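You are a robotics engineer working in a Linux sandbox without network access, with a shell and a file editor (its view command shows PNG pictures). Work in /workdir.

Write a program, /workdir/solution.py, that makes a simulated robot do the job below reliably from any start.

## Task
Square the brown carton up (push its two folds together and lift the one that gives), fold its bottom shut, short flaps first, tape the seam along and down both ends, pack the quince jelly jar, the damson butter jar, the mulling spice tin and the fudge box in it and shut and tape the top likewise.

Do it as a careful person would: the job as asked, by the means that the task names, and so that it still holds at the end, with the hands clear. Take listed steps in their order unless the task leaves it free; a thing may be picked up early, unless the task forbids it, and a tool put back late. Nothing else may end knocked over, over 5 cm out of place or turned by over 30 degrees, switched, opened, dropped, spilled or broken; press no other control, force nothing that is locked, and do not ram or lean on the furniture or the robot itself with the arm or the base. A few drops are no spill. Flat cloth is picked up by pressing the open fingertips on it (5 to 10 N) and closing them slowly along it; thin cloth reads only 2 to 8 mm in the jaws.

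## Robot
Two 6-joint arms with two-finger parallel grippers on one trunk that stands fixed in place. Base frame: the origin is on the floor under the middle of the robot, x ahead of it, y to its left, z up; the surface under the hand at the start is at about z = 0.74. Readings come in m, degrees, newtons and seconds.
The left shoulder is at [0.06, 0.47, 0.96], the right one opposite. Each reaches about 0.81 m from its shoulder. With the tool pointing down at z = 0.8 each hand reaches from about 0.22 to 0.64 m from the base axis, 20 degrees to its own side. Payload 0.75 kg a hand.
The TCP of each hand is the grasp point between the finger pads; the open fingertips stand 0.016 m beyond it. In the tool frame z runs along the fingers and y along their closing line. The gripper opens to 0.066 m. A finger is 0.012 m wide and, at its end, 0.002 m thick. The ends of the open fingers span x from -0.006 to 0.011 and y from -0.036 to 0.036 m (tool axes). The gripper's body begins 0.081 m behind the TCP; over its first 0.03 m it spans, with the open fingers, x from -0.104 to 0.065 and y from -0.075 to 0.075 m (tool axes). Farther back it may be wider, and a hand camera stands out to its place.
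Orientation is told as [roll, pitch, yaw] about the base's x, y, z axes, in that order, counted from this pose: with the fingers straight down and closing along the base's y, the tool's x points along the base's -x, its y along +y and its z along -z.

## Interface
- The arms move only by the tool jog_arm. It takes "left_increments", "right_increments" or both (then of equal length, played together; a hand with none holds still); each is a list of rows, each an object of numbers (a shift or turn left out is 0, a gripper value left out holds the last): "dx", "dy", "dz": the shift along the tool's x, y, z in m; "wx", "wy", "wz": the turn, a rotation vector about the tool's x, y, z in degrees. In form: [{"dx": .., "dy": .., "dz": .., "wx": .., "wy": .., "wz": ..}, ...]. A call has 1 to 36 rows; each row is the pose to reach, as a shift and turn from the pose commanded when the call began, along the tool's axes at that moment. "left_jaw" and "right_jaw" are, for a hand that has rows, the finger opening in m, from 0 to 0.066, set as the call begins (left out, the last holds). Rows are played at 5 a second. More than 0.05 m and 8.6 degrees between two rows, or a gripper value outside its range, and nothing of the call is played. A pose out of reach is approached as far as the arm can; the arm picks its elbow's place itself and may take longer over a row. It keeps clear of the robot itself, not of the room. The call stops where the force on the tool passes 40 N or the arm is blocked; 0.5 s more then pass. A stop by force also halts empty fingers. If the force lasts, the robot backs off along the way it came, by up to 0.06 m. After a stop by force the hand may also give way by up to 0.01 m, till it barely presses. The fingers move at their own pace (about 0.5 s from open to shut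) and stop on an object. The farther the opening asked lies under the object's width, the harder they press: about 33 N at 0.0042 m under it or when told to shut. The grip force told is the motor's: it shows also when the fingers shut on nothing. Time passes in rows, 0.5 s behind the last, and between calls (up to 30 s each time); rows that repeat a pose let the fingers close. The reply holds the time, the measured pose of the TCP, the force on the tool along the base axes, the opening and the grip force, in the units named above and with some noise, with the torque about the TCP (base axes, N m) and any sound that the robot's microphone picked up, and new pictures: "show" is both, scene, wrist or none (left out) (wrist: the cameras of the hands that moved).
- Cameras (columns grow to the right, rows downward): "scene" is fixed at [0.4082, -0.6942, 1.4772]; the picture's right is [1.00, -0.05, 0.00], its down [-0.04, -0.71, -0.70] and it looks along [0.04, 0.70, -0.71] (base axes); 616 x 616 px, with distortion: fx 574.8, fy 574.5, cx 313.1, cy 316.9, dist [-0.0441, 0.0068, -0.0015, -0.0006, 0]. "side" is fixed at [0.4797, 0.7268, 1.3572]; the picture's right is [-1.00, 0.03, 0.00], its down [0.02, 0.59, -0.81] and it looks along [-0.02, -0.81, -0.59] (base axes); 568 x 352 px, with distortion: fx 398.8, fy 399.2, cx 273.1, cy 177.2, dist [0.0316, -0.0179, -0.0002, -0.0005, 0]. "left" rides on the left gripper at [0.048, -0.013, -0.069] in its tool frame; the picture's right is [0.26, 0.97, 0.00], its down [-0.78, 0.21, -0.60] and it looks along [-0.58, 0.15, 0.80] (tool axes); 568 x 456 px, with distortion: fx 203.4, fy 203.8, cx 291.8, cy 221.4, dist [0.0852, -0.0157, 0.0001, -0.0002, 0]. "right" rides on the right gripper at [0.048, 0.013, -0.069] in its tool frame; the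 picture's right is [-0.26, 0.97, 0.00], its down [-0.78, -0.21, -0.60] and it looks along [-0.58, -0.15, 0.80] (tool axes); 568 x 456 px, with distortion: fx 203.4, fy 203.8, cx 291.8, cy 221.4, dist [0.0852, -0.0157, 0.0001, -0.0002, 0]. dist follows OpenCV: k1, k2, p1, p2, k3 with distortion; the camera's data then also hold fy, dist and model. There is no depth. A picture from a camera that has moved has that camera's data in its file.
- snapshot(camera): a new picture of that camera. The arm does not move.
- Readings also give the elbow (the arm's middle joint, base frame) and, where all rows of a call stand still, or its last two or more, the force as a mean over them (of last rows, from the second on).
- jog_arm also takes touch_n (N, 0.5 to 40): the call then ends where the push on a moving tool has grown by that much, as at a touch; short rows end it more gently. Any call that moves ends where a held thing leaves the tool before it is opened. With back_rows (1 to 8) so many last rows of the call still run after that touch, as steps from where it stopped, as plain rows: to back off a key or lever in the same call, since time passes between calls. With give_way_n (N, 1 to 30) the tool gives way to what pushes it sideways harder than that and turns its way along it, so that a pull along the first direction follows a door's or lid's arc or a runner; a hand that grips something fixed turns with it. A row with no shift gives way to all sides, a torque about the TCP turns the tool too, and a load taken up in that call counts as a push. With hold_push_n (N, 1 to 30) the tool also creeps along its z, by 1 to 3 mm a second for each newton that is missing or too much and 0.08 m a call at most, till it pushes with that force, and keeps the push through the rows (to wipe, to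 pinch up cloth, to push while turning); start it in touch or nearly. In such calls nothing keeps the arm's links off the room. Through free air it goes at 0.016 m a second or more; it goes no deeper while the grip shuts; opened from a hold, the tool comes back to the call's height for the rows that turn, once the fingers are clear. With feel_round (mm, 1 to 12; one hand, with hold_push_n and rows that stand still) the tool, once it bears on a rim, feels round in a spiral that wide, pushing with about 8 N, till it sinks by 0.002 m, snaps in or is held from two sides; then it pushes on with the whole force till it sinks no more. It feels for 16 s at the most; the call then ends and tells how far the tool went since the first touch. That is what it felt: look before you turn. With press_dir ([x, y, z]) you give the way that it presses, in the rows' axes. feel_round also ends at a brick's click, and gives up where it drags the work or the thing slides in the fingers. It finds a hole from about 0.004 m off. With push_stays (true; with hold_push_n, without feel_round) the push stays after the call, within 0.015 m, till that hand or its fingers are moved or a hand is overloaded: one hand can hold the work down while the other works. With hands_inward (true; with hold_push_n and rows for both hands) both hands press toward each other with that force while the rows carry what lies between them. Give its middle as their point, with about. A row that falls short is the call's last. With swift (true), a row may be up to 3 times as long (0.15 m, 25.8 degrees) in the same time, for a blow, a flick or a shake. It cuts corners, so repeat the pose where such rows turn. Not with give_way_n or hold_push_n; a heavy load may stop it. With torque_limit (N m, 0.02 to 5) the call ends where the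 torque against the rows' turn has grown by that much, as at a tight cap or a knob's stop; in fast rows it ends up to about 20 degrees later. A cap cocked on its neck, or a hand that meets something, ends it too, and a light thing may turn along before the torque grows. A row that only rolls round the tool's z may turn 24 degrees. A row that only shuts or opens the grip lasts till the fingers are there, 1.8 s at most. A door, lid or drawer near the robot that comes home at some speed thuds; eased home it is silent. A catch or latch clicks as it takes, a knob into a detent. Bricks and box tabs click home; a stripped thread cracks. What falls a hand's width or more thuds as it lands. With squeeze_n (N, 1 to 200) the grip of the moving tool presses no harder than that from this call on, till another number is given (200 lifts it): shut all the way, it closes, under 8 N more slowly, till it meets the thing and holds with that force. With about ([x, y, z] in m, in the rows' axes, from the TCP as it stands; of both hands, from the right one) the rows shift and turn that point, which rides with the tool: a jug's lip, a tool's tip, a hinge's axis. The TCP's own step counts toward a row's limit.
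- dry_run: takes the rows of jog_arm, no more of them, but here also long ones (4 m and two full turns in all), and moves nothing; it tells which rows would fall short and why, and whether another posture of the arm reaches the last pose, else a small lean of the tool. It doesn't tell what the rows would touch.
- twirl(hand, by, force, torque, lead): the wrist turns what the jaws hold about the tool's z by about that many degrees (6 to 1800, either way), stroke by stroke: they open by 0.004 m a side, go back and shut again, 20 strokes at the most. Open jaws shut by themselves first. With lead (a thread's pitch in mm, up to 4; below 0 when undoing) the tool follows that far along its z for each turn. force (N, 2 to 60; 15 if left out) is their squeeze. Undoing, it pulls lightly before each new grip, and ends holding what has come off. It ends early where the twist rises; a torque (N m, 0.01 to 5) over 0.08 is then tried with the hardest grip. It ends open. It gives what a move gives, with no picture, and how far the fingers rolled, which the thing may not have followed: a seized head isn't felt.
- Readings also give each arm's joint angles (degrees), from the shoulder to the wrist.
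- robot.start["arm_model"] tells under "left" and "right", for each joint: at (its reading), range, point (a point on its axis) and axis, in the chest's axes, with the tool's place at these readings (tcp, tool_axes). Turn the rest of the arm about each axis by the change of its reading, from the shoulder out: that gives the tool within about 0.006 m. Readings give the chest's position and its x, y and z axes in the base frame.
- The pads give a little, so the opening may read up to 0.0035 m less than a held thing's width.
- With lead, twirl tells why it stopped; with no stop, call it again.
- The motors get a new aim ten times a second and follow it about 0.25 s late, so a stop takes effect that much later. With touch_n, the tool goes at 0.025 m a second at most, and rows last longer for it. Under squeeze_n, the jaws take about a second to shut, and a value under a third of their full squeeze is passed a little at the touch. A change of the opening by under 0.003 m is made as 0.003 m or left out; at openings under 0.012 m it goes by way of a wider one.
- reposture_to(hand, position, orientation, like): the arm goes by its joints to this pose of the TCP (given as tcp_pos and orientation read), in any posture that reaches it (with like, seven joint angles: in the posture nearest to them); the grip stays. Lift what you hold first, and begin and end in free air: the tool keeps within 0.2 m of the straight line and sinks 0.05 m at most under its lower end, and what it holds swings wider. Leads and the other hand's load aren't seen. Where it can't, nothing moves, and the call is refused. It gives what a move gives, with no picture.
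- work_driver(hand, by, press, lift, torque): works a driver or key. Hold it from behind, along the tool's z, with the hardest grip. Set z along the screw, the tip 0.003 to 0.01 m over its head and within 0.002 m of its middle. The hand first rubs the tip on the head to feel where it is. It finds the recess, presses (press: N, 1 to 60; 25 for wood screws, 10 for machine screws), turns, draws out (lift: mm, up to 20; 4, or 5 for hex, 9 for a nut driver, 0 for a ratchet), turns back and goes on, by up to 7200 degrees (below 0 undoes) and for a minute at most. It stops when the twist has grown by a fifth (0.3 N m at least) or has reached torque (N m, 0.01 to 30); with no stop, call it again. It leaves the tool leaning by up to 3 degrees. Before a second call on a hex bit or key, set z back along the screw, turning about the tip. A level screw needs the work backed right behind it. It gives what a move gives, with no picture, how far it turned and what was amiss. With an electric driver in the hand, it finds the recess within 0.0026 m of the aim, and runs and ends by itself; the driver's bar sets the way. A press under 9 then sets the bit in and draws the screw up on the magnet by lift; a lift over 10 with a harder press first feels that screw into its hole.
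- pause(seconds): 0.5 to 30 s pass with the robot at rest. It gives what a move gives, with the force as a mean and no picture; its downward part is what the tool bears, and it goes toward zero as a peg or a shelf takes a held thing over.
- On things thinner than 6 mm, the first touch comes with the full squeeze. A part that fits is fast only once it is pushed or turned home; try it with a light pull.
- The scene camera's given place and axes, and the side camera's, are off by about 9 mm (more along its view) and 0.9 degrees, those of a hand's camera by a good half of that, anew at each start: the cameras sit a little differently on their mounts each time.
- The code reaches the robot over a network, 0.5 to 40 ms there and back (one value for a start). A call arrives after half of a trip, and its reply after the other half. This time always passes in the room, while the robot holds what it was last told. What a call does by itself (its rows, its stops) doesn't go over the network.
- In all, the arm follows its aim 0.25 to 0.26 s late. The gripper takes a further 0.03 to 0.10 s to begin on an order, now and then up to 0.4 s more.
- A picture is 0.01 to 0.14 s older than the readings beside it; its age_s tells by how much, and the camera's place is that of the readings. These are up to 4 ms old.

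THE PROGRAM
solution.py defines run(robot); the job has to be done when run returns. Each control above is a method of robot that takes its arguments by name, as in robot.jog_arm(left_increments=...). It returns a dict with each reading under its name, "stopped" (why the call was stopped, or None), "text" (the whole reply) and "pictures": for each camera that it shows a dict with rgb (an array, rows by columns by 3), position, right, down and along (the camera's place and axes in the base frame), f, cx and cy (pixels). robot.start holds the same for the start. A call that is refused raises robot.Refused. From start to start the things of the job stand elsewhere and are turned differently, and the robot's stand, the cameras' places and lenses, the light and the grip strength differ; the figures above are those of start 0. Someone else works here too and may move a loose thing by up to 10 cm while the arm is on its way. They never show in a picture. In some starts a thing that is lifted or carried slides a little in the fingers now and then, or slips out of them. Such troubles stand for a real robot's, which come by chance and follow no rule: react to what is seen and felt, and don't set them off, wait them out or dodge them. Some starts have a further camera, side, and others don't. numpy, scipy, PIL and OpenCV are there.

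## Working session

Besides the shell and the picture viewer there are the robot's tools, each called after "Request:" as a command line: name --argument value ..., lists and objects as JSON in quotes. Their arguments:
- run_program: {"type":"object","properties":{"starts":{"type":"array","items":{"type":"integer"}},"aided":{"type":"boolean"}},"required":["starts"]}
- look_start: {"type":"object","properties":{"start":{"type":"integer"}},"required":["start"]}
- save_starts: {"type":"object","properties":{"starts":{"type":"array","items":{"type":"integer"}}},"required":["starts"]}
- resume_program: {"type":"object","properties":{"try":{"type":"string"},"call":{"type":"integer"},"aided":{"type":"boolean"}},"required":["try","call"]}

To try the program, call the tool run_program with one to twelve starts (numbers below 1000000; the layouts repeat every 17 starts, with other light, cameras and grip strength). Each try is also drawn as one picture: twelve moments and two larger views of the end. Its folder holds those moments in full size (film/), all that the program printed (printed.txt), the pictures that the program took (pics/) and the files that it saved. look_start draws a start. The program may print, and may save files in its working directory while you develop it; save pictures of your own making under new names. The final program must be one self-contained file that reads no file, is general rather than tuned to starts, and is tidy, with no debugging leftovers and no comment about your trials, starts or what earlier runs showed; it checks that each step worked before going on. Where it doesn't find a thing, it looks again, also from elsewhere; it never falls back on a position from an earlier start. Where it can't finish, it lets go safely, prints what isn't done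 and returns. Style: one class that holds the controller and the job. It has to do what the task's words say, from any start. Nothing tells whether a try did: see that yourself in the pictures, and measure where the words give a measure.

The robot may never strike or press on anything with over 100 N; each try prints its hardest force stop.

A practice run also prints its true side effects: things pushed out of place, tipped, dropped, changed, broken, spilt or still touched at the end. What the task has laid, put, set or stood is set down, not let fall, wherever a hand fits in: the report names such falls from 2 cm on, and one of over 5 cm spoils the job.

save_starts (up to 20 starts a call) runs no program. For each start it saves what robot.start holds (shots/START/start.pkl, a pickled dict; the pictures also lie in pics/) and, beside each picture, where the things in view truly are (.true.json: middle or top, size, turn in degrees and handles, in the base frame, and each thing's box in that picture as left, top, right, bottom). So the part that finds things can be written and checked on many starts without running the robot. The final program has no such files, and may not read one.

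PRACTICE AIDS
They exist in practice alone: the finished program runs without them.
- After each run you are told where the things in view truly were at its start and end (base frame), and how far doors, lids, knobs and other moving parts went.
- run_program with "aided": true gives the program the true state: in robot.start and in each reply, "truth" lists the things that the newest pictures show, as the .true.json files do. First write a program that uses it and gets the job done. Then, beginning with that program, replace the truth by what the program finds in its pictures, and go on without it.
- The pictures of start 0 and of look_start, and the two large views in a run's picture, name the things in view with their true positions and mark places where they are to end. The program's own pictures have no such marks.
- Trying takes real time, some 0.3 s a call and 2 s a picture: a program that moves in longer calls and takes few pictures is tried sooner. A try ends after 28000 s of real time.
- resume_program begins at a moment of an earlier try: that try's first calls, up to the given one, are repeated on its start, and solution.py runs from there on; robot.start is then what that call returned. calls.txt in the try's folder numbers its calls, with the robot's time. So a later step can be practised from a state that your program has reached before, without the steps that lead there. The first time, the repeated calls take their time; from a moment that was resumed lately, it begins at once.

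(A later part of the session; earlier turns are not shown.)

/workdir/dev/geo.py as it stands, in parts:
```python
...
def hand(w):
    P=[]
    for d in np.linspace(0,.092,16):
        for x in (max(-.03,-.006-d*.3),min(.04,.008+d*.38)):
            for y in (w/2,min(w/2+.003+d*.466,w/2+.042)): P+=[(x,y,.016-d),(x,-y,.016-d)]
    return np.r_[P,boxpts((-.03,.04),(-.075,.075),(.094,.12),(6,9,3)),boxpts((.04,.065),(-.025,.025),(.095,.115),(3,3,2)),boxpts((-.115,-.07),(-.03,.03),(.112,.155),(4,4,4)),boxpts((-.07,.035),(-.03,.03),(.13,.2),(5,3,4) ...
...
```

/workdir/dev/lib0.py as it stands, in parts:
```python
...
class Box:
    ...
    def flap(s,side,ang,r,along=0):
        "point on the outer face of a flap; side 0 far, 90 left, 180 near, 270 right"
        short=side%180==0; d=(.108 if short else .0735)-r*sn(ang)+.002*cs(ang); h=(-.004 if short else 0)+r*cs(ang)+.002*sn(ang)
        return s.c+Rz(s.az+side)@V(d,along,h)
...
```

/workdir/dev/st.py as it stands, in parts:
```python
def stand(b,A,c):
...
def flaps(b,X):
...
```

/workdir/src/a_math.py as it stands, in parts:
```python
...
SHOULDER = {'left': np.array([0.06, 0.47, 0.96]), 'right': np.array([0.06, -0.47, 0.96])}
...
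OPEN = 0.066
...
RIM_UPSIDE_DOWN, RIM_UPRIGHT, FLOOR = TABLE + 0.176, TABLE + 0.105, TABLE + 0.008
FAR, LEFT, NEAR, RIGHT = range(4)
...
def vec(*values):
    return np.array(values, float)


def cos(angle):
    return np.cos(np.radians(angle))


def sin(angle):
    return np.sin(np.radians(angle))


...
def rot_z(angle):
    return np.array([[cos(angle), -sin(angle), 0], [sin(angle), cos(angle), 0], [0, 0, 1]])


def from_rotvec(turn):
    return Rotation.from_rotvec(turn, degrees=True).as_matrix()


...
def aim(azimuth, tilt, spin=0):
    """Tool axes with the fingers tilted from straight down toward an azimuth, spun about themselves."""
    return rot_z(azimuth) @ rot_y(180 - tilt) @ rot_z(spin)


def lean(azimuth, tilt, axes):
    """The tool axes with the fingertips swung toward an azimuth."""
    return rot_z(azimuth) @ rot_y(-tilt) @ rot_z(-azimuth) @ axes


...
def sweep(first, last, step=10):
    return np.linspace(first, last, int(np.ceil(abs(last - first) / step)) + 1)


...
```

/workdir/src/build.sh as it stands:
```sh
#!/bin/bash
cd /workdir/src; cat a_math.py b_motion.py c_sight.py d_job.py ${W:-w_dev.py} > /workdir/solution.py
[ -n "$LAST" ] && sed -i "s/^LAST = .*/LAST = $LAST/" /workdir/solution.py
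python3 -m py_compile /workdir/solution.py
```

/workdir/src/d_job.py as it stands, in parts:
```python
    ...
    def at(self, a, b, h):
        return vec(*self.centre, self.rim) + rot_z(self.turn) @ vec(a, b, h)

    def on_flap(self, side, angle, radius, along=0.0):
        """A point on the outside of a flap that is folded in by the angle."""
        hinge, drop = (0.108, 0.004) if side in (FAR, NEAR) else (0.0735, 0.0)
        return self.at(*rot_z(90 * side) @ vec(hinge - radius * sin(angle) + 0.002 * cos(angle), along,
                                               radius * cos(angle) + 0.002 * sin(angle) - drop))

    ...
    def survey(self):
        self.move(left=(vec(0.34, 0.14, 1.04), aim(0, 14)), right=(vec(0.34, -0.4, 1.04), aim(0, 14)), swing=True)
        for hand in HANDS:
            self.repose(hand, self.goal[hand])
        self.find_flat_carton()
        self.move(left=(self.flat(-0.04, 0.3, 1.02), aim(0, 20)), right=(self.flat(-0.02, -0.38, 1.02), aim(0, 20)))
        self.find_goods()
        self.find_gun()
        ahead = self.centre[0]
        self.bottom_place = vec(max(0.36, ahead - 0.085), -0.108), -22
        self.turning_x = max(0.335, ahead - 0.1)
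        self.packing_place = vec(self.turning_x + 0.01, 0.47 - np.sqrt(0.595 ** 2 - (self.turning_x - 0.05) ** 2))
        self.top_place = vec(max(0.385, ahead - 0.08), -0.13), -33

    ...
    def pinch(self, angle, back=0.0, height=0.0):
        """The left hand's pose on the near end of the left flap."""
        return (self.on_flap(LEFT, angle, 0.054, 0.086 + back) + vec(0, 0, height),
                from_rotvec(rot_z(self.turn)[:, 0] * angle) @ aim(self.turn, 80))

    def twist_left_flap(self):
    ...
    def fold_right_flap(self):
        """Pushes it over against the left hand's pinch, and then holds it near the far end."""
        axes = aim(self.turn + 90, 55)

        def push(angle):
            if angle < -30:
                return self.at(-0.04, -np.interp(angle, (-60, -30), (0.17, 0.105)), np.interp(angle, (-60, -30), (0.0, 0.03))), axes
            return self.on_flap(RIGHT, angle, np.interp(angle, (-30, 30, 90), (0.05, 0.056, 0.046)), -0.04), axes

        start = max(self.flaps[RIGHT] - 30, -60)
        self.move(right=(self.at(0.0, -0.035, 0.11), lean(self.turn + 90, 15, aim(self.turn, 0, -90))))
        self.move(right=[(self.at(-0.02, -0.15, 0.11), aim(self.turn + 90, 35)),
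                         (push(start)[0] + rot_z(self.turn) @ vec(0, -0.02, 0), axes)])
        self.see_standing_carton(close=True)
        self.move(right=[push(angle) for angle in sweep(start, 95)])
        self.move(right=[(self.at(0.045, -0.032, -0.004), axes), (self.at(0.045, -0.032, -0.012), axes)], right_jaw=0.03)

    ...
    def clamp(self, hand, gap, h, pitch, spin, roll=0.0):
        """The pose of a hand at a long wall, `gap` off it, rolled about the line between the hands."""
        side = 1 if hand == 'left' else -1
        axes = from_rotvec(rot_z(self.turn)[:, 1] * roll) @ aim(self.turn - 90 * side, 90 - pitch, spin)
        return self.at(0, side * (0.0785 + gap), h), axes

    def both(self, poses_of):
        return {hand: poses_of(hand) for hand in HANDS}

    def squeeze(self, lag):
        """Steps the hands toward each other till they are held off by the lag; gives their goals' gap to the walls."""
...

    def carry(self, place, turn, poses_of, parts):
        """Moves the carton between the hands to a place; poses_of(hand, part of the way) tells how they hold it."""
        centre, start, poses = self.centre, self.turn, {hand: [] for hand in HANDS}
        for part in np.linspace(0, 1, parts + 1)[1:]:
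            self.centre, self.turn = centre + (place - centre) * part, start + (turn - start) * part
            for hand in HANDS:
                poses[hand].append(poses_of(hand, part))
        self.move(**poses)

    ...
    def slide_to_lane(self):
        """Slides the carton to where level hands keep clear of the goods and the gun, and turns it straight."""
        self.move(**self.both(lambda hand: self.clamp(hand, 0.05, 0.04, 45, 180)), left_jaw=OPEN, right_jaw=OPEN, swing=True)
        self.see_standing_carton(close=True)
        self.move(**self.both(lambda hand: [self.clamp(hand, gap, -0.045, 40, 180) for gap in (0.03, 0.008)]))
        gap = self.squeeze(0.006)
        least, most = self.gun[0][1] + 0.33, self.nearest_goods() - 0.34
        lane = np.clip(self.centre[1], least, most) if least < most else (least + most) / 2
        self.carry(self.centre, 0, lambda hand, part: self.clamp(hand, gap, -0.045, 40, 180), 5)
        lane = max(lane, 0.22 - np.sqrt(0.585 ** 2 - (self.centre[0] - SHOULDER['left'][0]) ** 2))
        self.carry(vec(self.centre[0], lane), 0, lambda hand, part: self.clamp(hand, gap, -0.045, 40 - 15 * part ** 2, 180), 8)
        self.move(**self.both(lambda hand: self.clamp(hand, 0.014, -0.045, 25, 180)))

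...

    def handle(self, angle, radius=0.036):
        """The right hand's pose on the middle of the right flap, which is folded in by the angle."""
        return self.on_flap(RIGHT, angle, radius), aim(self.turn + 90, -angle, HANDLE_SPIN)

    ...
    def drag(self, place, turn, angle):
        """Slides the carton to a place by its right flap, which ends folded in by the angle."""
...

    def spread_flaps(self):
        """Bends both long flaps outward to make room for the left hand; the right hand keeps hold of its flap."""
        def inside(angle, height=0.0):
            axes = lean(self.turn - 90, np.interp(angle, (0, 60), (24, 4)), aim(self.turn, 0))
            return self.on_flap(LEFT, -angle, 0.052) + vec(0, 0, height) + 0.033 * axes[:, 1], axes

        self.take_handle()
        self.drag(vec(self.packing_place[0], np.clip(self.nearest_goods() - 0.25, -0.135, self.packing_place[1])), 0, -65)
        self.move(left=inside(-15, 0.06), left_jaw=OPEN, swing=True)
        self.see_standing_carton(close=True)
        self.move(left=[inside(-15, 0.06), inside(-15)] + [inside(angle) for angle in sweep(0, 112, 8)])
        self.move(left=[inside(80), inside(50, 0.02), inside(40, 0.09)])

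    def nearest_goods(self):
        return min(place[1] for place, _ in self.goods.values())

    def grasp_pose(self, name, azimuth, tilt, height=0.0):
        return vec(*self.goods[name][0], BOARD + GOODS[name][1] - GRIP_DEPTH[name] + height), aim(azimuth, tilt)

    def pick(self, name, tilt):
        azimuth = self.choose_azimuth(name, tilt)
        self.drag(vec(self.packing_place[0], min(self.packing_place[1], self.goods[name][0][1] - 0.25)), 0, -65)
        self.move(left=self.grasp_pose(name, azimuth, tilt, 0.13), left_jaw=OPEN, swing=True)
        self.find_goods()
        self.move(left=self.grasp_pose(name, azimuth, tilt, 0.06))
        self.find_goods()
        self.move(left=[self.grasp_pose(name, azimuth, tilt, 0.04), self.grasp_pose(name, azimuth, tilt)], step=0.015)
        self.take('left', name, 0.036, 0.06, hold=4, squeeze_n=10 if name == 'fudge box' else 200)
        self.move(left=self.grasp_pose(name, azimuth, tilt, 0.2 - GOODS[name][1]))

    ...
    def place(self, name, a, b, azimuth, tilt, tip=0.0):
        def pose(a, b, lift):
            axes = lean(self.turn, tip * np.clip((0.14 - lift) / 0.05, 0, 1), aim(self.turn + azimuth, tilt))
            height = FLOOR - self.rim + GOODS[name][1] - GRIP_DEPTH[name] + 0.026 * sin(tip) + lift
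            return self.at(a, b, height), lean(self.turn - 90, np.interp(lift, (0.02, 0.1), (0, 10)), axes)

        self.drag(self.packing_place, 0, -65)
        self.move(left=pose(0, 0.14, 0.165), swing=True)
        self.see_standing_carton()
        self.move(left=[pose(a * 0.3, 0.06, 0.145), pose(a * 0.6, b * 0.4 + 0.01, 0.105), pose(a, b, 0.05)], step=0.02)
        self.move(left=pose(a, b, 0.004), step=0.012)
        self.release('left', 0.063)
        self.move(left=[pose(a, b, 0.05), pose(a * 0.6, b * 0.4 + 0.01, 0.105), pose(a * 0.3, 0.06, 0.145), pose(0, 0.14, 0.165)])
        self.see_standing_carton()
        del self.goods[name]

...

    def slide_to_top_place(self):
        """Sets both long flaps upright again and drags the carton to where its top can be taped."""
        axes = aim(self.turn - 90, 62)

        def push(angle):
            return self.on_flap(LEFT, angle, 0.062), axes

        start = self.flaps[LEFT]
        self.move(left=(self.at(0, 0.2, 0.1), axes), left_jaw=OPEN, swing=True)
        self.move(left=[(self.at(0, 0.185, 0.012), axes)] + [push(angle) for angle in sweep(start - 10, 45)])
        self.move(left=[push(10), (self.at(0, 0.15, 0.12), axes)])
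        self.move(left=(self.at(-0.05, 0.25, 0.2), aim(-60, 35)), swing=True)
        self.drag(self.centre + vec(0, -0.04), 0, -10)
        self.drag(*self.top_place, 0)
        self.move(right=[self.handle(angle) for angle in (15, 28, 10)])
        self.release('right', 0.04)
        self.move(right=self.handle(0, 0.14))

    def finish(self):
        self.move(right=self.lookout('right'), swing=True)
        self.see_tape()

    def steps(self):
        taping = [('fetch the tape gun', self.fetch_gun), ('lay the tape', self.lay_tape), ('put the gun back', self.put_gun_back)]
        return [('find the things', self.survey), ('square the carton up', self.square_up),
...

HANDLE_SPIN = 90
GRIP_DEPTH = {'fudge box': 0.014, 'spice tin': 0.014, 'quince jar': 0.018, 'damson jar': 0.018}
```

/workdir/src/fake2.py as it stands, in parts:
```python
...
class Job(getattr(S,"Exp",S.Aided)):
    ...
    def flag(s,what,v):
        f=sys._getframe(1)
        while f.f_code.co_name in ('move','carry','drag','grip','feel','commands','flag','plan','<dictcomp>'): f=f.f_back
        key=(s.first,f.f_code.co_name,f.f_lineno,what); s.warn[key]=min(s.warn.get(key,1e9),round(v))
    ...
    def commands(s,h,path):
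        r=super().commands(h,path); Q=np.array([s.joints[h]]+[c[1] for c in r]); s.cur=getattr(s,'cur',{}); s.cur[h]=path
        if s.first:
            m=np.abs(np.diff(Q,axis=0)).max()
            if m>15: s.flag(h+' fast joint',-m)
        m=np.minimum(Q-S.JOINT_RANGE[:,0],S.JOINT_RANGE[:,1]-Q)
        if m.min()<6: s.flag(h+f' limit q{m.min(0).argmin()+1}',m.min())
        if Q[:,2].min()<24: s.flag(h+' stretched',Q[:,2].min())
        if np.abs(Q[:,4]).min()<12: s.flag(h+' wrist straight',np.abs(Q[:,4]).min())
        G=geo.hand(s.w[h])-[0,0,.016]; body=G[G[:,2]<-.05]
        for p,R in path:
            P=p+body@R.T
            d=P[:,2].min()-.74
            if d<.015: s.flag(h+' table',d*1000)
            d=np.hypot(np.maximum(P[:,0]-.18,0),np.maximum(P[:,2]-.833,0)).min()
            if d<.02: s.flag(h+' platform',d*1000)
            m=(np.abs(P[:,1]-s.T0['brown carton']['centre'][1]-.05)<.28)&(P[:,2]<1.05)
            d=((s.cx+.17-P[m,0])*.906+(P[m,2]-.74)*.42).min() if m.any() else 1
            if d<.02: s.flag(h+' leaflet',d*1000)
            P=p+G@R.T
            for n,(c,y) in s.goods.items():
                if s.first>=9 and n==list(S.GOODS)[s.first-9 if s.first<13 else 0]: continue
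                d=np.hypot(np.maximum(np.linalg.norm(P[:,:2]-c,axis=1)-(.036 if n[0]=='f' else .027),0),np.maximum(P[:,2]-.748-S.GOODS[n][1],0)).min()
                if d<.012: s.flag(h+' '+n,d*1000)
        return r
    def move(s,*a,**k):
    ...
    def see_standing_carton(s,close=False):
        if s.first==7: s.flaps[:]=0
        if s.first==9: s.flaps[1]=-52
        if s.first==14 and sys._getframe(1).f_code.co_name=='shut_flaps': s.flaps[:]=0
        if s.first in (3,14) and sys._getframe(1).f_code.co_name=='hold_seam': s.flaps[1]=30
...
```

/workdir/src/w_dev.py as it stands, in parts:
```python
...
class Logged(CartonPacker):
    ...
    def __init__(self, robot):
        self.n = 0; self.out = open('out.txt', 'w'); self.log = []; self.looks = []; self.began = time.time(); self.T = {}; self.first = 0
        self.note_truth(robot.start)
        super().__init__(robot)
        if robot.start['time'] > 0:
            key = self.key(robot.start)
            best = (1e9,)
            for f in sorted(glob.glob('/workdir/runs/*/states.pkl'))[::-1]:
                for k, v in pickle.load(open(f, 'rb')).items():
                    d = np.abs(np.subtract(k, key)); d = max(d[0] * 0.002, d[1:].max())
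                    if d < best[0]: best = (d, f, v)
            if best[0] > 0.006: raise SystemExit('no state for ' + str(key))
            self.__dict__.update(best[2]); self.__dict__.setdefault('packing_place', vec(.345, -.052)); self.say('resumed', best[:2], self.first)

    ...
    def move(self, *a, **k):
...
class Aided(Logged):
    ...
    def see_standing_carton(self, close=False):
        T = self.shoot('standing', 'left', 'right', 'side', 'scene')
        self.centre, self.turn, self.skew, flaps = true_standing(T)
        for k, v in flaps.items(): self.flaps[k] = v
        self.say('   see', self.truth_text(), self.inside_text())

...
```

```bash
cd /workdir/src; python3 - <<'E'
s=open('d_job.py').read()
i=s.index("    def handle(self"); j=s.index("    def nearest_goods")
s=s[:i]+'''    def spread_flaps(self):
        """Bends both long flaps outward at once, to make room for the hand."""
        def inside(hand, angle, height=0.0):
            side = 1 if hand == 'left' else -1
            axes = lean(self.turn - 90 * side, np.interp(angle, (0, 60), (24, 4)), aim(self.turn, 0))
            return self.on_flap(LEFT if side > 0 else RIGHT, -angle, 0.052) + vec(0, 0, height) + 0.033 * side * axes[:, 1], axes

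        self.move(**self.both(lambda hand: inside(hand, -15, 0.06)), left_jaw=OPEN, right_jaw=OPEN, swing=True)
        self.see_standing_carton(close=True)
        self.move(**self.both(lambda hand: [inside(hand, -15, 0.06), inside(hand, -15)]
                              + [inside(hand, angle) for angle in sweep(0, 112, 8)]))
        self.move(**self.both(lambda hand: [inside(hand, 80), inside(hand, 50, 0.02), inside(hand, 40, 0.09)]))
        self.move(left=(self.at(0, 0.22, 0.2), aim(-90, 25)), right=self.clamp('right', 0.1, 0.12, 45, 0), swing=True)
        self.see_standing_carton()

    def shift_sideways(self, least, most):
        """Pushes the upright carton left, or hooks it right, with the right hand's open fingers at its right wall."""
        if least <= self.centre[1] <= most:
            return
        pushing = self.centre[1] < least
        way_in = ((0.13, 0.03, 35), (0.09, -0.06, 27), (0.012, -0.06, 27)) if pushing else ((-0.03, 0.06, 70), (-0.03, -0.022, 75))
        self.move(right=[self.clamp('right', *pose, 0) for pose in way_in], right_jaw=OPEN)
        self.turn, self.centre = 0, vec(self.centre[0], (least + most) / 2 if pushing else most - 0.01)
        self.move(right=self.clamp('right', 0 if pushing else -0.004, *way_in[-1][1:], 0), step=0.014)
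        self.move(right=[self.clamp('right', *pose, 0) for pose in way_in[::-1] + ((0.1, 0.12, 45),)])
        self.see_standing_carton()

'''+s[j:]
s=s.replace("        self.drag(vec(self.packing_place[0], min(self.packing_place[1], self.goods[name][0][1] - 0.25)), 0, -65)\n",
"        self.shift_sideways(-1, self.goods[name][0][1] - 0.22)\n")
s=s.replace("        self.drag(self.packing_place, 0, -65)\n","        lane = SHOULDER['left'][1] - np.sqrt(0.595 ** 2 - (self.centre[0] - 0.06) ** 2)\n        self.shift_sideways(lane - 0.008, lane + 0.012)\n")
s=s.replace("        self.packing_place = vec(self.turning_x + 0.01, 0.47 - np.sqrt(0.595 ** 2 - (self.turning_x - 0.05) ** 2))\n","")
i=s.index("    def slide_to_top_place"); j=s.index("    def finish")
s=s[:i]+'''    def slide_to_top_place(self):
        """Sets both long flaps upright again and slides the carton to where its top can be taped."""
        place, turn = self.top_place

        def push(hand, angle):
            return self.on_flap(LEFT if hand == 'left' else RIGHT, angle, 0.062), self.clamp(hand, 0, 0, 28, 0)[1]

        self.move(**self.both(lambda hand: self.clamp(hand, 0.12, 0.1, 28, 0)), left_jaw=OPEN, right_jaw=OPEN, swing=True)
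        self.see_standing_carton(close=True)
        self.move(**self.both(lambda hand: [self.clamp(hand, 0.105, 0.012, 28, 0)] + [push(hand, angle) for angle in sweep(-65, 45)]))
        self.move(**self.both(lambda hand: [push(hand, 10), self.clamp(hand, 0.06, 0.1, 35, 0)]))
        if place[0] > self.centre[0] + 0.01:
            axes = aim(0, 30)
            self.move(right=(self.at(-0.15, 0, 0.1), axes), left=(self.at(0, 0.22, 0.16), aim(-90, 35)), swing=True)
            self.move(right=[(self.at(-0.14, 0, 0.04), axes), (self.at(-0.13, 0, -0.025), axes)])
            self.turn, self.centre = 0, vec(place[0], self.centre[1])
            self.move(right=(self.at(-0.1135, 0, -0.025), axes), step=0.012)
            self.move(right=[(self.at(-0.135, 0, -0.02), axes), (self.at(-0.16, -0.03, 0.11), axes)])
        gap = self.clamp_walls(0)
        self.carry(vec(self.centre[0], place[1]), 0, lambda hand, part: self.clamp(hand, gap, -0.045, 40, 0), 6)
        self.carry(self.centre, turn, lambda hand, part: self.clamp(hand, gap, -0.045, 40, 0), 7)
        self.move(**self.both(lambda hand: [self.clamp(hand, 0.03, -0.04, 40, 0), self.clamp(hand, 0.07, 0.11, 45, 0)]))

'''+s[j:]
s=s.replace('''        self.move(**self.both(lambda hand: self.clamp(hand, 0.05, 0.04, 45, 180)), left_jaw=OPEN, right_jaw=OPEN, swing=True)
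        self.see_standing_carton(close=True)
        self.move(**self.both(lambda hand: [self.clamp(hand, gap, -0.045, 40, 180) for gap in (0.03, 0.008)]))
        gap = self.squeeze(0.006)
''','''        gap = self.clamp_walls(180)
''')
s=s.replace('''    def carry(self, place''','''    def clamp_walls(self, spin):
        self.move(**self.both(lambda hand: self.clamp(hand, 0.06, 0.05, 45, spin)), left_jaw=OPEN, right_jaw=OPEN, swing=True)
        self.see_standing_carton(close=True)
        self.move(**self.both(lambda hand: [self.clamp(hand, gap, -0.045, 40, spin) for gap in (0.03, 0.008)]))
        return self.squeeze(0.006)

    def carry(self, place''')
s=s.replace("HANDLE_SPIN = 90\n","")
open('d_job.py','w').write(s)
s=open('w_dev.py').read()
s=s.replace(" self.__dict__.setdefault('packing_place', vec(.345, -.052));","")
open('w_dev.py','w').write(s)
E
bash build.sh; time python3 fake2.py 2>&1 | grep -v -E '^[1-7] '
```

```text
0 FAIL step 13 left [ 0.427 -0.073  0.8  ] z[-0.417 -0.642 -0.643] q=None [('slide_to_top_place', 846), ('carry', 696), ('plan', 230)]
8 FAIL step 13 left [ 0.422 -0.073  0.8  ] z[-0.417 -0.642 -0.643] q=None [('slide_to_top_place', 846), ('carry', 696), ('plan', 230)]
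9 FAIL step 13 left [ 0.422 -0.073  0.8  ] z[-0.417 -0.642 -0.643] q=None [('slide_to_top_place', 846), ('carry', 696), ('plan', 230)]
10 FAIL step 8 left [ 0.335 -0.142  0.942] z[ 0.    -0.407 -0.914] q=None [('spread_flaps', 743), ('plan', 227)]
11 FAIL step 13 left [ 0.422 -0.073  0.8  ] z[-0.417 -0.642 -0.643] q=None [('slide_to_top_place', 846), ('carry', 696), ('plan', 230)]
12 FAIL step 13 left [ 0.422 -0.073  0.8  ] z[-0.417 -0.642 -0.643] q=None [('slide_to_top_place', 846), ('carry', 696), ('plan', 230)]
13 FAIL step 8 left [ 0.335 -0.151  0.942] z[ 0.    -0.407 -0.914] q=None [('spread_flaps', 743), ('plan', 227)]
14 FAIL step 13 left [ 0.427 -0.073  0.8  ] z[-0.417 -0.642 -0.643] q=None [('slide_to_top_place', 846), ('carry', 696), ('plan', 230)]
15 FAIL step 13 left [ 0.422 -0.073  0.8  ] z[-0.417 -0.642 -0.643] q=None [('slide_to_top_place', 846), ('carry', 696), ('plan', 230)]
16 FAIL step 8 left [ 0.335 -0.163  0.942] z[ 0.    -0.407 -0.914] q=None [('spread_flaps', 743), ('plan', 227)]

9 pick 776 left platform : 6:9
9 take 283 left platform : 6:9
10 pick 776 left leaflet : 15:6
10 pick 776 left quince jar : 6 layouts, worst (11, 8)
10 pick 778 left leaflet : 15:14
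10 take 283 left leaflet : 15:6
10 take 283 left quince jar : 6 layouts, worst (11, 8)
real	1m2.980s
user	0m59.191s
sys	0m0.180s
```

```bash
cd /workdir/src; python3 - <<'E'
s=open('d_job.py').read()
s=s.replace("(least + most) / 2 if pushing else most - 0.01)","least + 0.008 if pushing else most - 0.008)")
s=s.replace("        self.move(**self.both(lambda hand: inside(hand, -15, 0.06)), left_jaw","        self.shift_sideways(-0.142, 1)\n        self.move(**self.both(lambda hand: inside(hand, -15, 0.06)), left_jaw")
s=s.replace("self.goods[name][0][1] - 0.22)","self.goods[name][0][1] - 0.21)")
s=s.replace("0, lambda hand, part: self.clamp(hand, gap, -0.045, 40, 0), 6)","0, lambda hand, part: self.clamp(hand, gap, -0.045, 40 - 12 * part, 0), 6)")
s=s.replace("turn, lambda hand, part: self.clamp(hand, gap, -0.045, 40, 0), 7)","turn, lambda hand, part: self.clamp(hand, gap, -0.045, 28, 0), 7)")
s=s.replace("[self.clamp(hand, 0.03, -0.04, 40, 0), self.clamp(hand, 0.07, 0.11, 45, 0)]","[self.clamp(hand, 0.03, -0.04, 28, 0), self.clamp(hand, 0.07, 0.11, 40, 0)]")
open('d_job.py','w').write(s)
E
bash build.sh; time python3 fake2.py 2>&1 | grep -v -E '^[1-7] '
```

```text
0 FAIL step 13 left [ 0.422 -0.07   0.8  ] z[-0.418 -0.778 -0.469] q=[  39.408   71.028   38.433   65.991   71.518 -102.717] [('slide_to_top_place', 847), ('carry', 696), ('plan', 230)]
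8 FAIL step 13 left [ 0.422 -0.073  0.8  ] z[-0.481 -0.741 -0.469] q=None [('slide_to_top_place', 847), ('carry', 696), ('plan', 230)]
9 FAIL step 13 left [ 0.422 -0.073  0.8  ] z[-0.481 -0.741 -0.469] q=None [('slide_to_top_place', 847), ('carry', 696), ('plan', 230)]
10 FAIL step 13 left [ 0.422 -0.073  0.8  ] z[-0.481 -0.741 -0.469] q=None [('slide_to_top_place', 847), ('carry', 696), ('plan', 230)]
11 FAIL step 13 left [ 0.422 -0.073  0.8  ] z[-0.481 -0.741 -0.469] q=None [('slide_to_top_place', 847), ('carry', 696), ('plan', 230)]
12 FAIL step 13 left [ 0.422 -0.073  0.8  ] z[-0.481 -0.741 -0.469] q=None [('slide_to_top_place', 847), ('carry', 696), ('plan', 230)]
13 FAIL step 13 left [ 0.422 -0.073  0.8  ] z[-0.481 -0.741 -0.469] q=None [('slide_to_top_place', 847), ('carry', 696), ('plan', 230)]
14 FAIL step 13 left [ 0.422 -0.07   0.8  ] z[-0.418 -0.778 -0.469] q=[  39.408   71.028   38.433   65.991   71.518 -102.717] [('slide_to_top_place', 847), ('carry', 696), ('plan', 230)]
15 FAIL step 13 left [ 0.422 -0.073  0.8  ] z[-0.481 -0.741 -0.469] q=None [('slide_to_top_place', 847), ('carry', 696), ('plan', 230)]
16 FAIL step 13 left [ 0.422 -0.073  0.8  ] z[-0.481 -0.741 -0.469] q=None [('slide_to_top_place', 847), ('carry', 696), ('plan', 230)]

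9 pick 777 left platform : 6:9
9 take 283 left platform : 6:9
10 pick 777 left leaflet : 15:6
10 pick 777 left quince jar : 7 layouts, worst (11, 8)
10 pick 779 left leaflet : 15:14
10 take 283 left leaflet : 15:6
10 take 283 left quince jar : 7 layouts, worst (11, 8)
real	1m12.051s
user	1m6.263s
sys	0m0.217s
```

```bash
cd /workdir/src; python3 - <<'E'
s=open('d_job.py').read()
i=s.index("        self.move(**self.both(lambda hand: [push(hand, 10), self.clamp(hand, 0.06, 0.1, 35, 0)]))"); j=s.index("    def finish")
s=s[:i]+'''        self.move(**self.both(lambda hand: [push(hand, 10), self.clamp(hand, 0.06, 0.07, 35, 0)]))
        gap = self.clamp_walls(0)
        lane = place[1] - max(place[0] - self.centre[0], 0.04) * sin(turn) / cos(turn)
        self.carry(vec(self.centre[0], lane), 0, lambda hand, part: self.clamp(hand, gap, -0.045, 40 - 5 * part, 0), 6)
        self.carry(self.centre, turn, lambda hand, part: self.clamp(hand, gap, -0.045, 35, 0), 7)
        self.move(**self.both(lambda hand: [self.clamp(hand, 0.03, -0.04, 35, 0), self.clamp(hand, 0.07, 0.11, 40, 0)]))
        axes = aim(turn, 45)
        self.move(left=[(self.at(-0.11, 0.12, 0.12), axes), (self.at(-0.16, 0, 0.08), axes)], swing=True)
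        self.see_standing_carton(close=True)
        self.move(left=(self.at(-0.13, 0, 0.008), axes))
        self.centre = self.at(max((place - self.centre) @ rot_z(self.turn)[:2, 0], 0), 0, 0)[:2]
        self.move(left=(self.at(-0.11, 0, 0.008), axes), step=0.012)
        self.move(left=(self.at(-0.16, 0, 0.06), axes))

'''+s[j:]
open('d_job.py','w').write(s)
E
bash build.sh; time python3 fake2.py 2>&1 | grep -v -E '^[1-7] [a-z]'
```

```text
0 FAIL step 13 right [ 0.322 -0.178  0.802] z[ 0.446  0.687 -0.574] q=[  40.93    20.405  148.305  161.028   44.226 -175.543] [('slide_to_top_place', 842), ('plan', 230)]
1 FAIL step 13 right [ 0.303 -0.158  0.8  ] z[ 0.388  0.721 -0.574] q=[  44.59    21.28   147.449  159.802   44.314 -175.274] [('slide_to_top_place', 841), ('carry', 696), ('plan', 230)]
2 FAIL step 13 right [ 0.322 -0.178  0.802] z[ 0.446  0.687 -0.574] q=[  40.93    20.405  148.305  161.028   44.226 -175.543] [('slide_to_top_place', 842), ('plan', 230)]
3 FAIL step 13 right [ 0.303 -0.158  0.8  ] z[ 0.388  0.721 -0.574] q=[  44.59    21.28   147.449  159.802   44.314 -175.274] [('slide_to_top_place', 841), ('carry', 696), ('plan', 230)]
4 FAIL step 13 right [ 0.303 -0.158  0.8  ] z[ 0.388  0.721 -0.574] q=[  44.59    21.28   147.449  159.802   44.314 -175.274] [('slide_to_top_place', 841), ('carry', 696), ('plan', 230)]
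5 FAIL step 13 right [ 0.303 -0.158  0.8  ] z[ 0.388  0.721 -0.574] q=[  44.59    21.28   147.449  159.802   44.314 -175.274] [('slide_to_top_place', 841), ('carry', 696), ('plan', 230)]
6 FAIL step 13 right [ 0.303 -0.158  0.8  ] z[ 0.388  0.721 -0.574] q=[  44.59    21.28   147.449  159.802   44.314 -175.274] [('slide_to_top_place', 841), ('carry', 696), ('plan', 230)]
7 FAIL step 13 right [ 0.322 -0.178  0.802] z[ 0.446  0.687 -0.574] q=[  40.93    20.405  148.305  161.028   44.226 -175.543] [('slide_to_top_place', 842), ('plan', 230)]
8 FAIL step 13 right [ 0.303 -0.158  0.8  ] z[ 0.388  0.721 -0.574] q=[  44.59    21.28   147.449  159.802   44.314 -175.274] [('slide_to_top_place', 841), ('carry', 696), ('plan', 230)]
9 FAIL step 13 right [ 0.303 -0.158  0.8  ] z[ 0.388  0.721 -0.574] q=[  44.59    21.28   147.449  159.802   44.314 -175.274] [('slide_to_top_place', 841), ('carry', 696), ('plan', 230)]
10 FAIL step 13 right [ 0.303 -0.158  0.8  ] z[ 0.388  0.721 -0.574] q=[  44.59    21.28   147.449  159.802   44.314 -175.274] [('slide_to_top_place', 841), ('carry', 696), ('plan', 230)]
11 FAIL step 13 right [ 0.303 -0.158  0.8  ] z[ 0.388  0.721 -0.574] q=[  44.59    21.28   147.449  159.802   44.314 -175.274] [('slide_to_top_place', 841), ('carry', 696), ('plan', 230)]
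12 FAIL step 13 right [ 0.303 -0.158  0.8  ] z[ 0.388  0.721 -0.574] q=[  44.59    21.28   147.449  159.802   44.314 -175.274] [('slide_to_top_place', 841), ('carry', 696), ('plan', 230)]
13 FAIL step 13 right [ 0.303 -0.158  0.8  ] z[ 0.388  0.721 -0.574] q=[  44.59    21.28   147.449  159.802   44.314 -175.274] [('slide_to_top_place', 841), ('carry', 696), ('plan', 230)]
14 FAIL step 13 right [ 0.322 -0.178  0.802] z[ 0.446  0.687 -0.574] q=[  40.93    20.405  148.305  161.028   44.226 -175.543] [('slide_to_top_place', 842), ('plan', 230)]
15 FAIL step 13 right [ 0.303 -0.158  0.8  ] z[ 0.388  0.721 -0.574] q=[  44.59    21.28   147.449  159.802   44.314 -175.274] [('slide_to_top_place', 841), ('carry', 696), ('plan', 230)]
16 FAIL step 13 right [ 0.303 -0.158  0.8  ] z[ 0.388  0.721 -0.574] q=[  44.59    21.28   147.449  159.802   44.314 -175.274] [('slide_to_top_place', 841), ('carry', 696), ('plan', 230)]

9 pick 777 left platform : 6:9
9 take 283 left platform : 6:9
10 pick 777 left leaflet : 15:6
10 pick 777 left quince jar : 7 layouts, worst (11, 8)
10 pick 779 left leaflet : 15:14
10 take 283 left leaflet : 15:6
10 take 283 left quince jar : 7 layouts, worst (11, 8)
13 slide_to_top_place 841 left limit q2 : 0:5 2:5 7:5 14:5
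13 slide_to_top_place 841 right limit q6 : 0:0 2:0 7:0 14:0
13 slide_to_top_place 842 left limit q2 : 0:5 2:5 7:5 14:5
real	1m3.909s
user	1m0.376s
sys	0m0.244s
```

```bash
cd /workdir/src; python3 - <<'E'
s=open('d_job.py').read()
s=s.replace('''    def clamp_walls(self, spin):
        self.move(**self.both(lambda hand: self.clamp(hand, 0.06, 0.05, 45, spin)), left_jaw=OPEN, right_jaw=OPEN, swing=True)
        self.see_standing_carton(close=True)
        self.move(**self.both(lambda hand: [self.clamp(hand, gap, -0.045, 40, spin) for gap in (0.03, 0.008)]))
''','''    def clamp_walls(self, h):
        self.move(**self.both(lambda hand: self.clamp(hand, 0.06, 0.05, 45, 180)), left_jaw=OPEN, right_jaw=OPEN, swing=True)
        self.see_standing_carton(close=True)
        self.move(**self.both(lambda hand: [self.clamp(hand, gap, h, 40, 180) for gap in (0.03, 0.008)]))
''')
s=s.replace("gap = self.clamp_walls(180)","gap = self.clamp_walls(-0.045)").replace("gap = self.clamp_walls(0)","gap = self.clamp_walls(-0.025)")
s=s.replace("self.clamp(hand, gap, -0.045, 40 - 5 * part, 0), 6)","self.clamp(hand, gap, -0.025, 40, 180), 6)")
s=s.replace("self.clamp(hand, gap, -0.045, 35, 0), 7)","self.clamp(hand, gap, -0.025, 40 - 5 * part, 180), 7)")
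s=s.replace("[self.clamp(hand, 0.03, -0.04, 35, 0), self.clamp(hand, 0.07, 0.11, 40, 0)]","[self.clamp(hand, 0.03, -0.015, 35, 180), self.clamp(hand, 0.07, 0.11, 40, 180)]")
s=s.replace("        axes = aim(self.turn + 90, 55)\n\n        def push(angle):\n            if angle < -30","        axes = aim(max(self.turn + 90, 68), 55)\n\n        def push(angle):\n            if angle < -30")
s=s.replace("(self.at(-0.02, -0.15, 0.11), aim(self.turn + 90, 35))","(self.at(-0.02, -0.15, 0.11), aim(max(self.turn + 90, 72), 35))")
open('d_job.py','w').write(s)
s=open('fake2.py').read()
s=s.replace("            P=p+G@R.T\n","""            P=p+G@R.T
            if s.gun is not None and s.first not in (4,5,6,15,16,17):
                U=(P-s.gun[0])@S.rot_z(s.gun[1])
                d=min(np.linalg.norm(np.maximum(np.abs(U-c)-e,0),axis=1).min() for c,e in (([-.085,-.0165,-.005],[.07,.02,.02]),([.065,0,0],[.088,.062,.029])))
                if d<.015: s.flag(h+' gun',d*1000)
""")
open('fake2.py','w').write(s)
E
bash build.sh; time python3 fake2.py 2>&1
```

```text
0 ok 510; 1 ok 485; 2 ok 534; 3 ok 511; 4 ok 499; 5 ok 501; 6 ok 469; 7 ok 478; 8 ok 513; 9 ok 529; 10 ok 525; 11 ok 466; 12 ok 528; 13 ok 528; 14 ok 501; 15 ok 469; 16 ok 529; 
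1 push_folds 402 right gun : 4:5 5:1 11:2 12:15
1 push_folds 403 right gun : 6 layouts, worst (4, 0)
1 push_folds 407 right gun : 1:11 4:0 5:0 11:0 12:8
1 push_folds 408 right gun : 1:13 4:3 5:0 11:0 12:8
1 push_folds 410 right gun : 4:8 5:5 11:0 12:8
1 push_folds 416 right gun : 1:11 4:0 5:0 11:0 12:8
1 square_up 383 right gun : 5:13 11:13
2 stand_up 469 right platform : 17 layouts, worst (3, 18)
2 stand_up 470 right platform : 17 layouts, worst (3, 16)
2 take 283 right platform : 9 layouts, worst (3, 20)
3 fold_right_flap 552 right fast joint : 17 layouts, worst (1, -24)
3 fold_short_flaps 522 hands : 17 layouts, worst (0, 14)
3 fold_short_flaps 524 hands : 17 layouts, worst (0, 28)
3 hold_seam 572 hands : 17 layouts, worst (0, 28)
3 hold_seam 575 right fast joint : 17 layouts, worst (1, -17)
3 twist_left_flap 539 hands : 17 layouts, worst (0, 24)
3 twist_left_flap 539 left platform : 13 layouts, worst (1, 19)
4 fetch_gun 628 right limit q6 : 6 layouts, worst (0, 3)
4 take 283 right limit q6 : 0:5 2:5 6:5 8:5 15:5
4 take_gun 605 right limit q6 : 0:5 2:5 6:5 8:5 15:5
4 take_gun 608 right limit q6 : 0:5 2:5 6:5 8:5 15:5
4 take_gun 609 right limit q6 : 0:5 2:5 6:5 8:5 15:5
4 take_gun 611 right limit q6 : 6 layouts, worst (0, 3)
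4 take_gun 612 right limit q6 : 6 layouts, worst (0, 3)
4 take_gun 614 right limit q6 : 6 layouts, worst (0, 3)
5 lay_tape 657 left fast joint : 13 layouts, worst (1, -16)
6 put_gun_back 618 right limit q6 : 6 layouts, worst (0, 3)
6 put_gun_back 620 right limit q6 : 6 layouts, worst (0, 3)
6 put_gun_back 623 right limit q6 : 0:5 2:5 6:5 8:5 15:5
6 release 290 right limit q6 : 0:5 2:5 6:5 8:5 15:5
7 roll_over 722 right gun : 4:8 11:13
7 turn_over 699 right limit q6 : 0:5 2:5 6:5 8:5 15:5
9 pick 777 left platform : 6:9
9 shift_sideways 758 right gun : 4:0 7:0
9 take 283 left platform : 6:9
10 pick 777 left leaflet : 15:6
10 pick 777 left quince jar : 7 layouts, worst (11, 8)
10 pick 779 left leaflet : 15:14
10 take 283 left leaflet : 15:6
10 take 283 left quince jar : 7 layouts, worst (11, 8)
13 slide_to_top_place 841 right limit q4 : 13 layouts, worst (1, 4)
13 slide_to_top_place 841 right platform : 13 layouts, worst (1, 0)
13 slide_to_top_place 842 right fast joint : 17 layouts, worst (1, -53)
13 slide_to_top_place 842 right limit q4 : 13 layouts, worst (1, 4)
13 slide_to_top_place 842 right platform : 17 layouts, worst (1, 0)
13 slide_to_top_place 842 right wrist straight : 13 layouts, worst (1, 8)
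14 fold_right_flap 552 right fast joint : 17 layouts, worst (0, -26)
14 fold_short_flaps 522 hands : 17 layouts, worst (0, 14)
14 fold_short_flaps 524 hands : 17 layouts, worst (0, 28)
14 hold_seam 567 left platform : 17 layouts, worst (1, 3)
14 hold_seam 568 left platform : 17 layouts, worst (0, 0)
14 hold_seam 575 right fast joint : 17 layouts, worst (1, -16)
14 twist_left_flap 539 hands : 17 layouts, worst (0, 24)
14 twist_left_flap 539 left platform : 17 layouts, worst (0, 0)
15 fetch_gun 628 right limit q6 : 6 layouts, worst (0, 3)
15 take 283 right limit q6 : 0:5 2:5 6:5 8:5 15:5
15 take_gun 605 right limit q6 : 0:5 2:5 6:5 8:5 15:5
15 take_gun 608 right limit q6 : 0:5 2:5 6:5 8:5 15:5
15 take_gun 609 right limit q6 : 0:5 2:5 6:5 8:5 15:5
15 take_gun 611 right limit q6 : 6 layouts, worst (0, 3)
15 take_gun 612 right limit q6 : 6 layouts, worst (0, 3)
15 take_gun 614 right limit q6 : 6 layouts, worst (0, 3)
16 lay_tape 652 right platform : 17 layouts, worst (0, 7)
16 lay_tape 657 left fast joint : 17 layouts, worst (0, -19)
17 put_gun_back 618 right limit q6 : 6 layouts, worst (0, 3)
17 put_gun_back 620 right limit q6 : 6 layouts, worst (0, 3)
17 put_gun_back 623 right limit q6 : 0:5 2:5 6:5 8:5 15:5
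17 release 290 right limit q6 : 0:5 2:5 6:5 8:5 15:5
18 finish 852 right limit q6 : 0:5 2:5 6:5 8:5 15:5
real	1m31.086s
user	1m27.400s
sys	0m0.276s
```

```bash
cd /workdir/src; python3 - <<'E'
s=open('d_job.py').read()
i=s.index("    def slide_to_top_place"); j=s.index("    def finish")
s=s[:i]+'''    def slide_to_top_place(self):
        """Tows the carton by the inside of its far right corner to where its top can be taped; it turns as it trails."""
        def corner(inset, h):
            return self.at(0.102 - inset, inset - 0.068, h), aim(self.turn + 20, 18, -20)

        self.move(right=corner(0.025, 0.09), right_jaw=0.0, left=(self.at(-0.03, 0.22, 0.18), aim(-70, 35)), swing=True)
        self.see_standing_carton(close=True)
        self.move(right=[corner(0.02, 0.04), corner(0.015, -0.025), corner(0, -0.025)])
        self.centre, self.turn = self.top_place
        self.move(right=corner(-0.004, -0.025), step=0.012)
        self.move(right=[corner(0.015, -0.025), corner(0.025, 0.1)])

'''+s[j:]
s=s.replace('''        gap = self.clamp_walls(-0.045)
''','''        self.move(**self.both(lambda hand: self.clamp(hand, 0.05, 0.04, 45, 180)), left_jaw=OPEN, right_jaw=OPEN, swing=True)
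        self.see_standing_carton(close=True)
        self.move(**self.both(lambda hand: [self.clamp(hand, gap, -0.045, 40, 180) for gap in (0.03, 0.008)]))
        gap = self.squeeze(0.006)
''')
i=s.index("    def clamp_walls"); j=s.index("    def carry")
s=s[:i]+s[j:]
open('d_job.py','w').write(s)
s=open('fake2.py').read()
s=s.replace("if s.first==14 and sys._getframe(1).f_code.co_name=='shut_flaps': s.flaps[:]=0","if s.first==14 and sys._getframe(1).f_code.co_name=='shut_flaps': s.flaps[:]=[0,-51,0,-56]")
open('fake2.py','w').write(s)
E
bash build.sh; time python3 fake2.py 0 4 11 16 2>&1 | grep -E '^(0|9|1[0-6]) '
```

```text
0 FAIL step 14 left [ 0.37  -0.003  0.889] z[ 0.791 -0.59  -0.161] q=[  68.079   33.141  114.86  -140.791   54.307 -177.824] [('shut_flaps', 503), ('twist_left_flap', 539), ('plan', 230)]
11 FAIL step 14 left [ 0.365 -0.003  0.889] z[ 0.791 -0.59  -0.161] q=[  68.795   32.954  115.299 -140.09    54.742 -177.985] [('shut_flaps', 503), ('twist_left_flap', 539), ('plan', 230)]
16 FAIL step 14 left [ 0.365 -0.003  0.889] z[ 0.791 -0.59  -0.161] q=[  68.795   32.954  115.299 -140.09    54.742 -177.985] [('shut_flaps', 503), ('twist_left_flap', 539), ('plan', 230)]
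9 shift_sideways 755 right gun : 4:0
10 pick 774 left quince jar : 11:8
10 take 283 left quince jar : 11:8
14 fold_short_flaps 518 left fast joint : 4:-15 11:-15 16:-15
14 fold_short_flaps 522 hands : 0:14 4:14 11:14 16:14
14 fold_short_flaps 524 hands : 0:28 4:28 11:28 16:28
14 twist_left_flap 534 left platform : 0:0 4:0 11:0 16:0
14 twist_left_flap 537 left platform : 4:19 11:19 16:19
real	0m17.716s
user	0m17.691s
sys	0m0.115s
```

```bash
cd /workdir/src; python3 - <<'E'
s=open('d_job.py').read()
s=s.replace('''        self.move(right=[corner(0.015, -0.025), corner(0.025, 0.1)])

''','''        self.move(right=[corner(0.015, -0.025), corner(0.025, 0.1)])
        self.raise_long_flaps()

    def raise_long_flaps(self):
        axes = {'left': aim(-100, 60), 'right': aim(80, 60)}

        def beside(hand, gap, h):
            return self.clamp(hand, gap, h, 0, 0)[0], axes[hand]

        def push(hand, angle):
            return self.on_flap(LEFT if hand == 'left' else RIGHT, angle, 0.06), axes[hand]

        self.move(**self.both(lambda hand: beside(hand, 0.1, 0.11)), left_jaw=0.02, right_jaw=0.02, swing=True)
        self.see_standing_carton(close=True)
        self.move(**self.both(lambda hand: [beside(hand, 0.1, 0.008)] + [push(hand, angle) for angle in sweep(-68, 48)]))
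        self.move(**self.both(lambda hand: [push(hand, 10), beside(hand, 0.05, 0.12)]))

''')
s=s.replace("way_in = ((0.13, 0.03, 35), (0.09, -0.06, 27), (0.012, -0.06, 27))","way_in = ((0.1, 0.02, 35), (0.075, -0.02, 30), (0.012, -0.045, 27))")
open('d_job.py','w').write(s)
s=open('fake2.py').read()
s=s.replace("s.flaps[:]=[0,-51,0,-56]","s.flaps[:]=0")
open('fake2.py','w').write(s)
E
bash build.sh; time python3 fake2.py 0 4 7 11 16 2>&1 | grep -E '^(0|4|7|8|9|1[0-6]) '
```

```text
0 ok 493; 4 ok 481; 7 ok 460; 11 ok 449; 16 ok 510; 
4 fetch_gun 628 right limit q6 : 0:3
4 take 283 right limit q6 : 0:5
4 take_gun 605 right limit q6 : 0:5
4 take_gun 608 right limit q6 : 0:5
4 take_gun 609 right limit q6 : 0:5
4 take_gun 611 right limit q6 : 0:3
4 take_gun 612 right limit q6 : 0:3
4 take_gun 614 right limit q6 : 0:3
7 roll_over 719 right gun : 4:8 11:13
7 turn_over 693 right limit q6 : 0:5
10 pick 774 left quince jar : 11:8
10 take 283 left quince jar : 11:8
14 fold_right_flap 552 right fast joint : 0:-25 4:-26 7:-25 11:-26 16:-26
14 fold_short_flaps 522 hands : 0:14 4:14 7:14 11:14 16:14
14 fold_short_flaps 524 hands : 0:28 4:28 7:28 11:28 16:28
14 hold_seam 567 left platform : 0:3 4:3 7:3 11:3 16:3
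14 hold_seam 568 left platform : 0:0 4:0 7:0 11:0 16:0
14 hold_seam 575 right fast joint : 0:-15 4:-16 7:-15 11:-16 16:-16
14 twist_left_flap 539 hands : 0:24 4:24 7:24 11:24 16:24
14 twist_left_flap 539 left platform : 0:0 4:0 7:0 11:0 16:0
15 fetch_gun 628 right limit q6 : 0:3
15 take 283 right limit q6 : 0:5
15 take_gun 605 right limit q6 : 0:5
15 take_gun 608 right limit q6 : 0:5
15 take_gun 609 right limit q6 : 0:5
15 take_gun 611 right limit q6 : 0:3
15 take_gun 612 right limit q6 : 0:3
15 take_gun 614 right limit q6 : 0:3
16 lay_tape 652 right platform : 0:7 4:7 7:7 11:7 16:7
16 lay_tape 657 left fast joint : 0:-19 4:-19 7:-19 11:-19 16:-19
real	0m23.961s
user	0m23.921s
sys	0m0.128s
```

```bash
cd /workdir/src; python3 - <<'E'
s=open('d_job.py').read()
s=s.replace('''        """The left hand's pose on the near end of the left flap."""
        return (self.on_flap(LEFT, angle, 0.054, 0.086 + back) + vec(0, 0, height),
                from_rotvec(rot_z(self.turn)[:, 0] * angle) @ aim(self.turn, 80))
''','''        """The left hand's pose on the near end of the left flap; at a low rim it dips, to clear the robot's stand."""
        dip = 10 * np.clip(angle / 60, 0, 1) * (self.rim == RIM_UPRIGHT) * (1 + 8 * back)
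        return (self.on_flap(LEFT, angle, 0.054, 0.086 + back) + vec(0, 0, height + back * sin(dip)),
                lean(self.turn, -dip, from_rotvec(rot_z(self.turn)[:, 0] * angle) @ aim(self.turn, 80)))
''')
open('d_job.py','w').write(s)
E
bash build.sh; time python3 fake2.py 0 16 2>&1 | grep -E '^(0|1[0-46]) '; cat ../dev/geo.py
```

```text
0 ok 493; 16 ok 510; 
14 fold_right_flap 553 right fast joint : 0:-25 16:-26
14 fold_short_flaps 522 hands : 0:14 16:14
14 fold_short_flaps 524 hands : 0:28 16:28
14 hold_seam 568 left platform : 0:10 16:6
14 hold_seam 569 left platform : 0:6 16:4
14 hold_seam 576 right fast joint : 0:-15 16:-16
14 twist_left_flap 540 hands : 0:24 16:24
14 twist_left_flap 540 left platform : 0:10 16:5
16 lay_tape 653 right platform : 0:7 16:7
16 lay_tape 658 left fast joint : 0:-19 16:-19
from lib0 import *
def boxpts(x,y,d,n=(4,5,3)):
    P=np.array(np.meshgrid(np.linspace(*x,n[0]),np.linspace(*y,n[1]),np.linspace(*d,n[2]))).reshape(3,-1).T
    return np.c_[P[:,:2],.016-P[:,2]]
def hand(w):
    P=[]
    for d in np.linspace(0,.092,16):
        for x in (max(-.03,-.006-d*.3),min(.04,.008+d*.38)):
            for y in (w/2,min(w/2+.003+d*.466,w/2+.042)): P+=[(x,y,.016-d),(x,-y,.016-d)]
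    return np.r_[P,boxpts((-.03,.04),(-.075,.075),(.094,.12),(6,9,3)),boxpts((.04,.065),(-.025,.025),(.095,.115),(3,3,2)),boxpts((-.115,-.07),(-.03,.03),(.112,.155),(4,4,4)),boxpts((-.07,.035),(-.03,.03),(.13,.2),(5,3,4))]
def clear(P,long=(0,0),short=(0,0)):
    "P in carton frame (a,b,height over inside floor): signed distance to the solid round the funnel"
    out=np.full(P.shape[:-1],1.)
    for k,half,top,angs in ((0,.1045,.093,short),(1,.070,.097,long)):
        for s,ang in zip((1,-1),angs):
            u=s*P[...,k]-half; h=P[...,2]-top; o=np.abs(P[...,1-k])-(.072,.107)[k]
            t=np.array([sn(ang),cs(ang)]); e=.075*t
            dw=np.hypot(u,np.maximum(h,0)); c=np.clip(u*t[0]+h*t[1],0,.075); df=np.hypot(u-c*t[0],h-c*t[1])
            under=(u>0)&(u*t[1]-h*t[0]>0)&(h<e[1])
            d=np.minimum(dw,df); d=np.where(o>0,np.hypot(d,o),np.where(under,-np.minimum(d,e[1]-h),d))
            out=np.minimum(out,d)
    return out.min(-1)
def best(c,A,a,b,zt,long,short,azs=range(0,360,15),off=(0,),w=.06,hnd='left'):
    G=hand(w); res=[]
    for az in azs:
        for t in range(0,55,5):
            for sp in (0,180):
                for o in off:
                    R=aim(az,t,sp); p=V(a-o*cs(az),b-o*sn(az),zt)-.016*R[:,2]
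                    pw=V(*c,.748)+Rz(A)@p; Rw=Rz(A)@R
                    q=max((ik(hnd,pw,Rw,flip=f) for f in (0,1)),key=margin)
                    if margin(q)<5 or q[2]<24: continue
                    res.append((round(1000*clear(p+G@R.T,long,short)),az,t,sp,o))
    return max(res) if res else None
if __name__=='__main__':
  for c in ((.33,-.02),(.33,-.06),(.35,-.10),(.35,-.14)):
    for A in (0,-30,-60):
      for long,short in (((55,55),(0,0)),((55,55),(55,55))):
        print(c,f'd={np.hypot(c[0]-.06,c[1]-.47):.2f}',A,short[0],end=' ')
        for n,a,b,zt in (('jarR',0,-.04,.06),('jarL',0,.04,.06),('tinN',-.075,0,.04),('tinF',.075,0,.04)): print(n,best(c,A,a,b,zt,long,short),end=' ')
        for n,a in (('fN',-.062),('fF',.062)): print(n,best(c,A,a,0,.026,long,short,(0,180),(-.02,0,.02)),end=' ')
        print()
real	0m10.538s
user	0m10.520s
sys	0m0.071s
```

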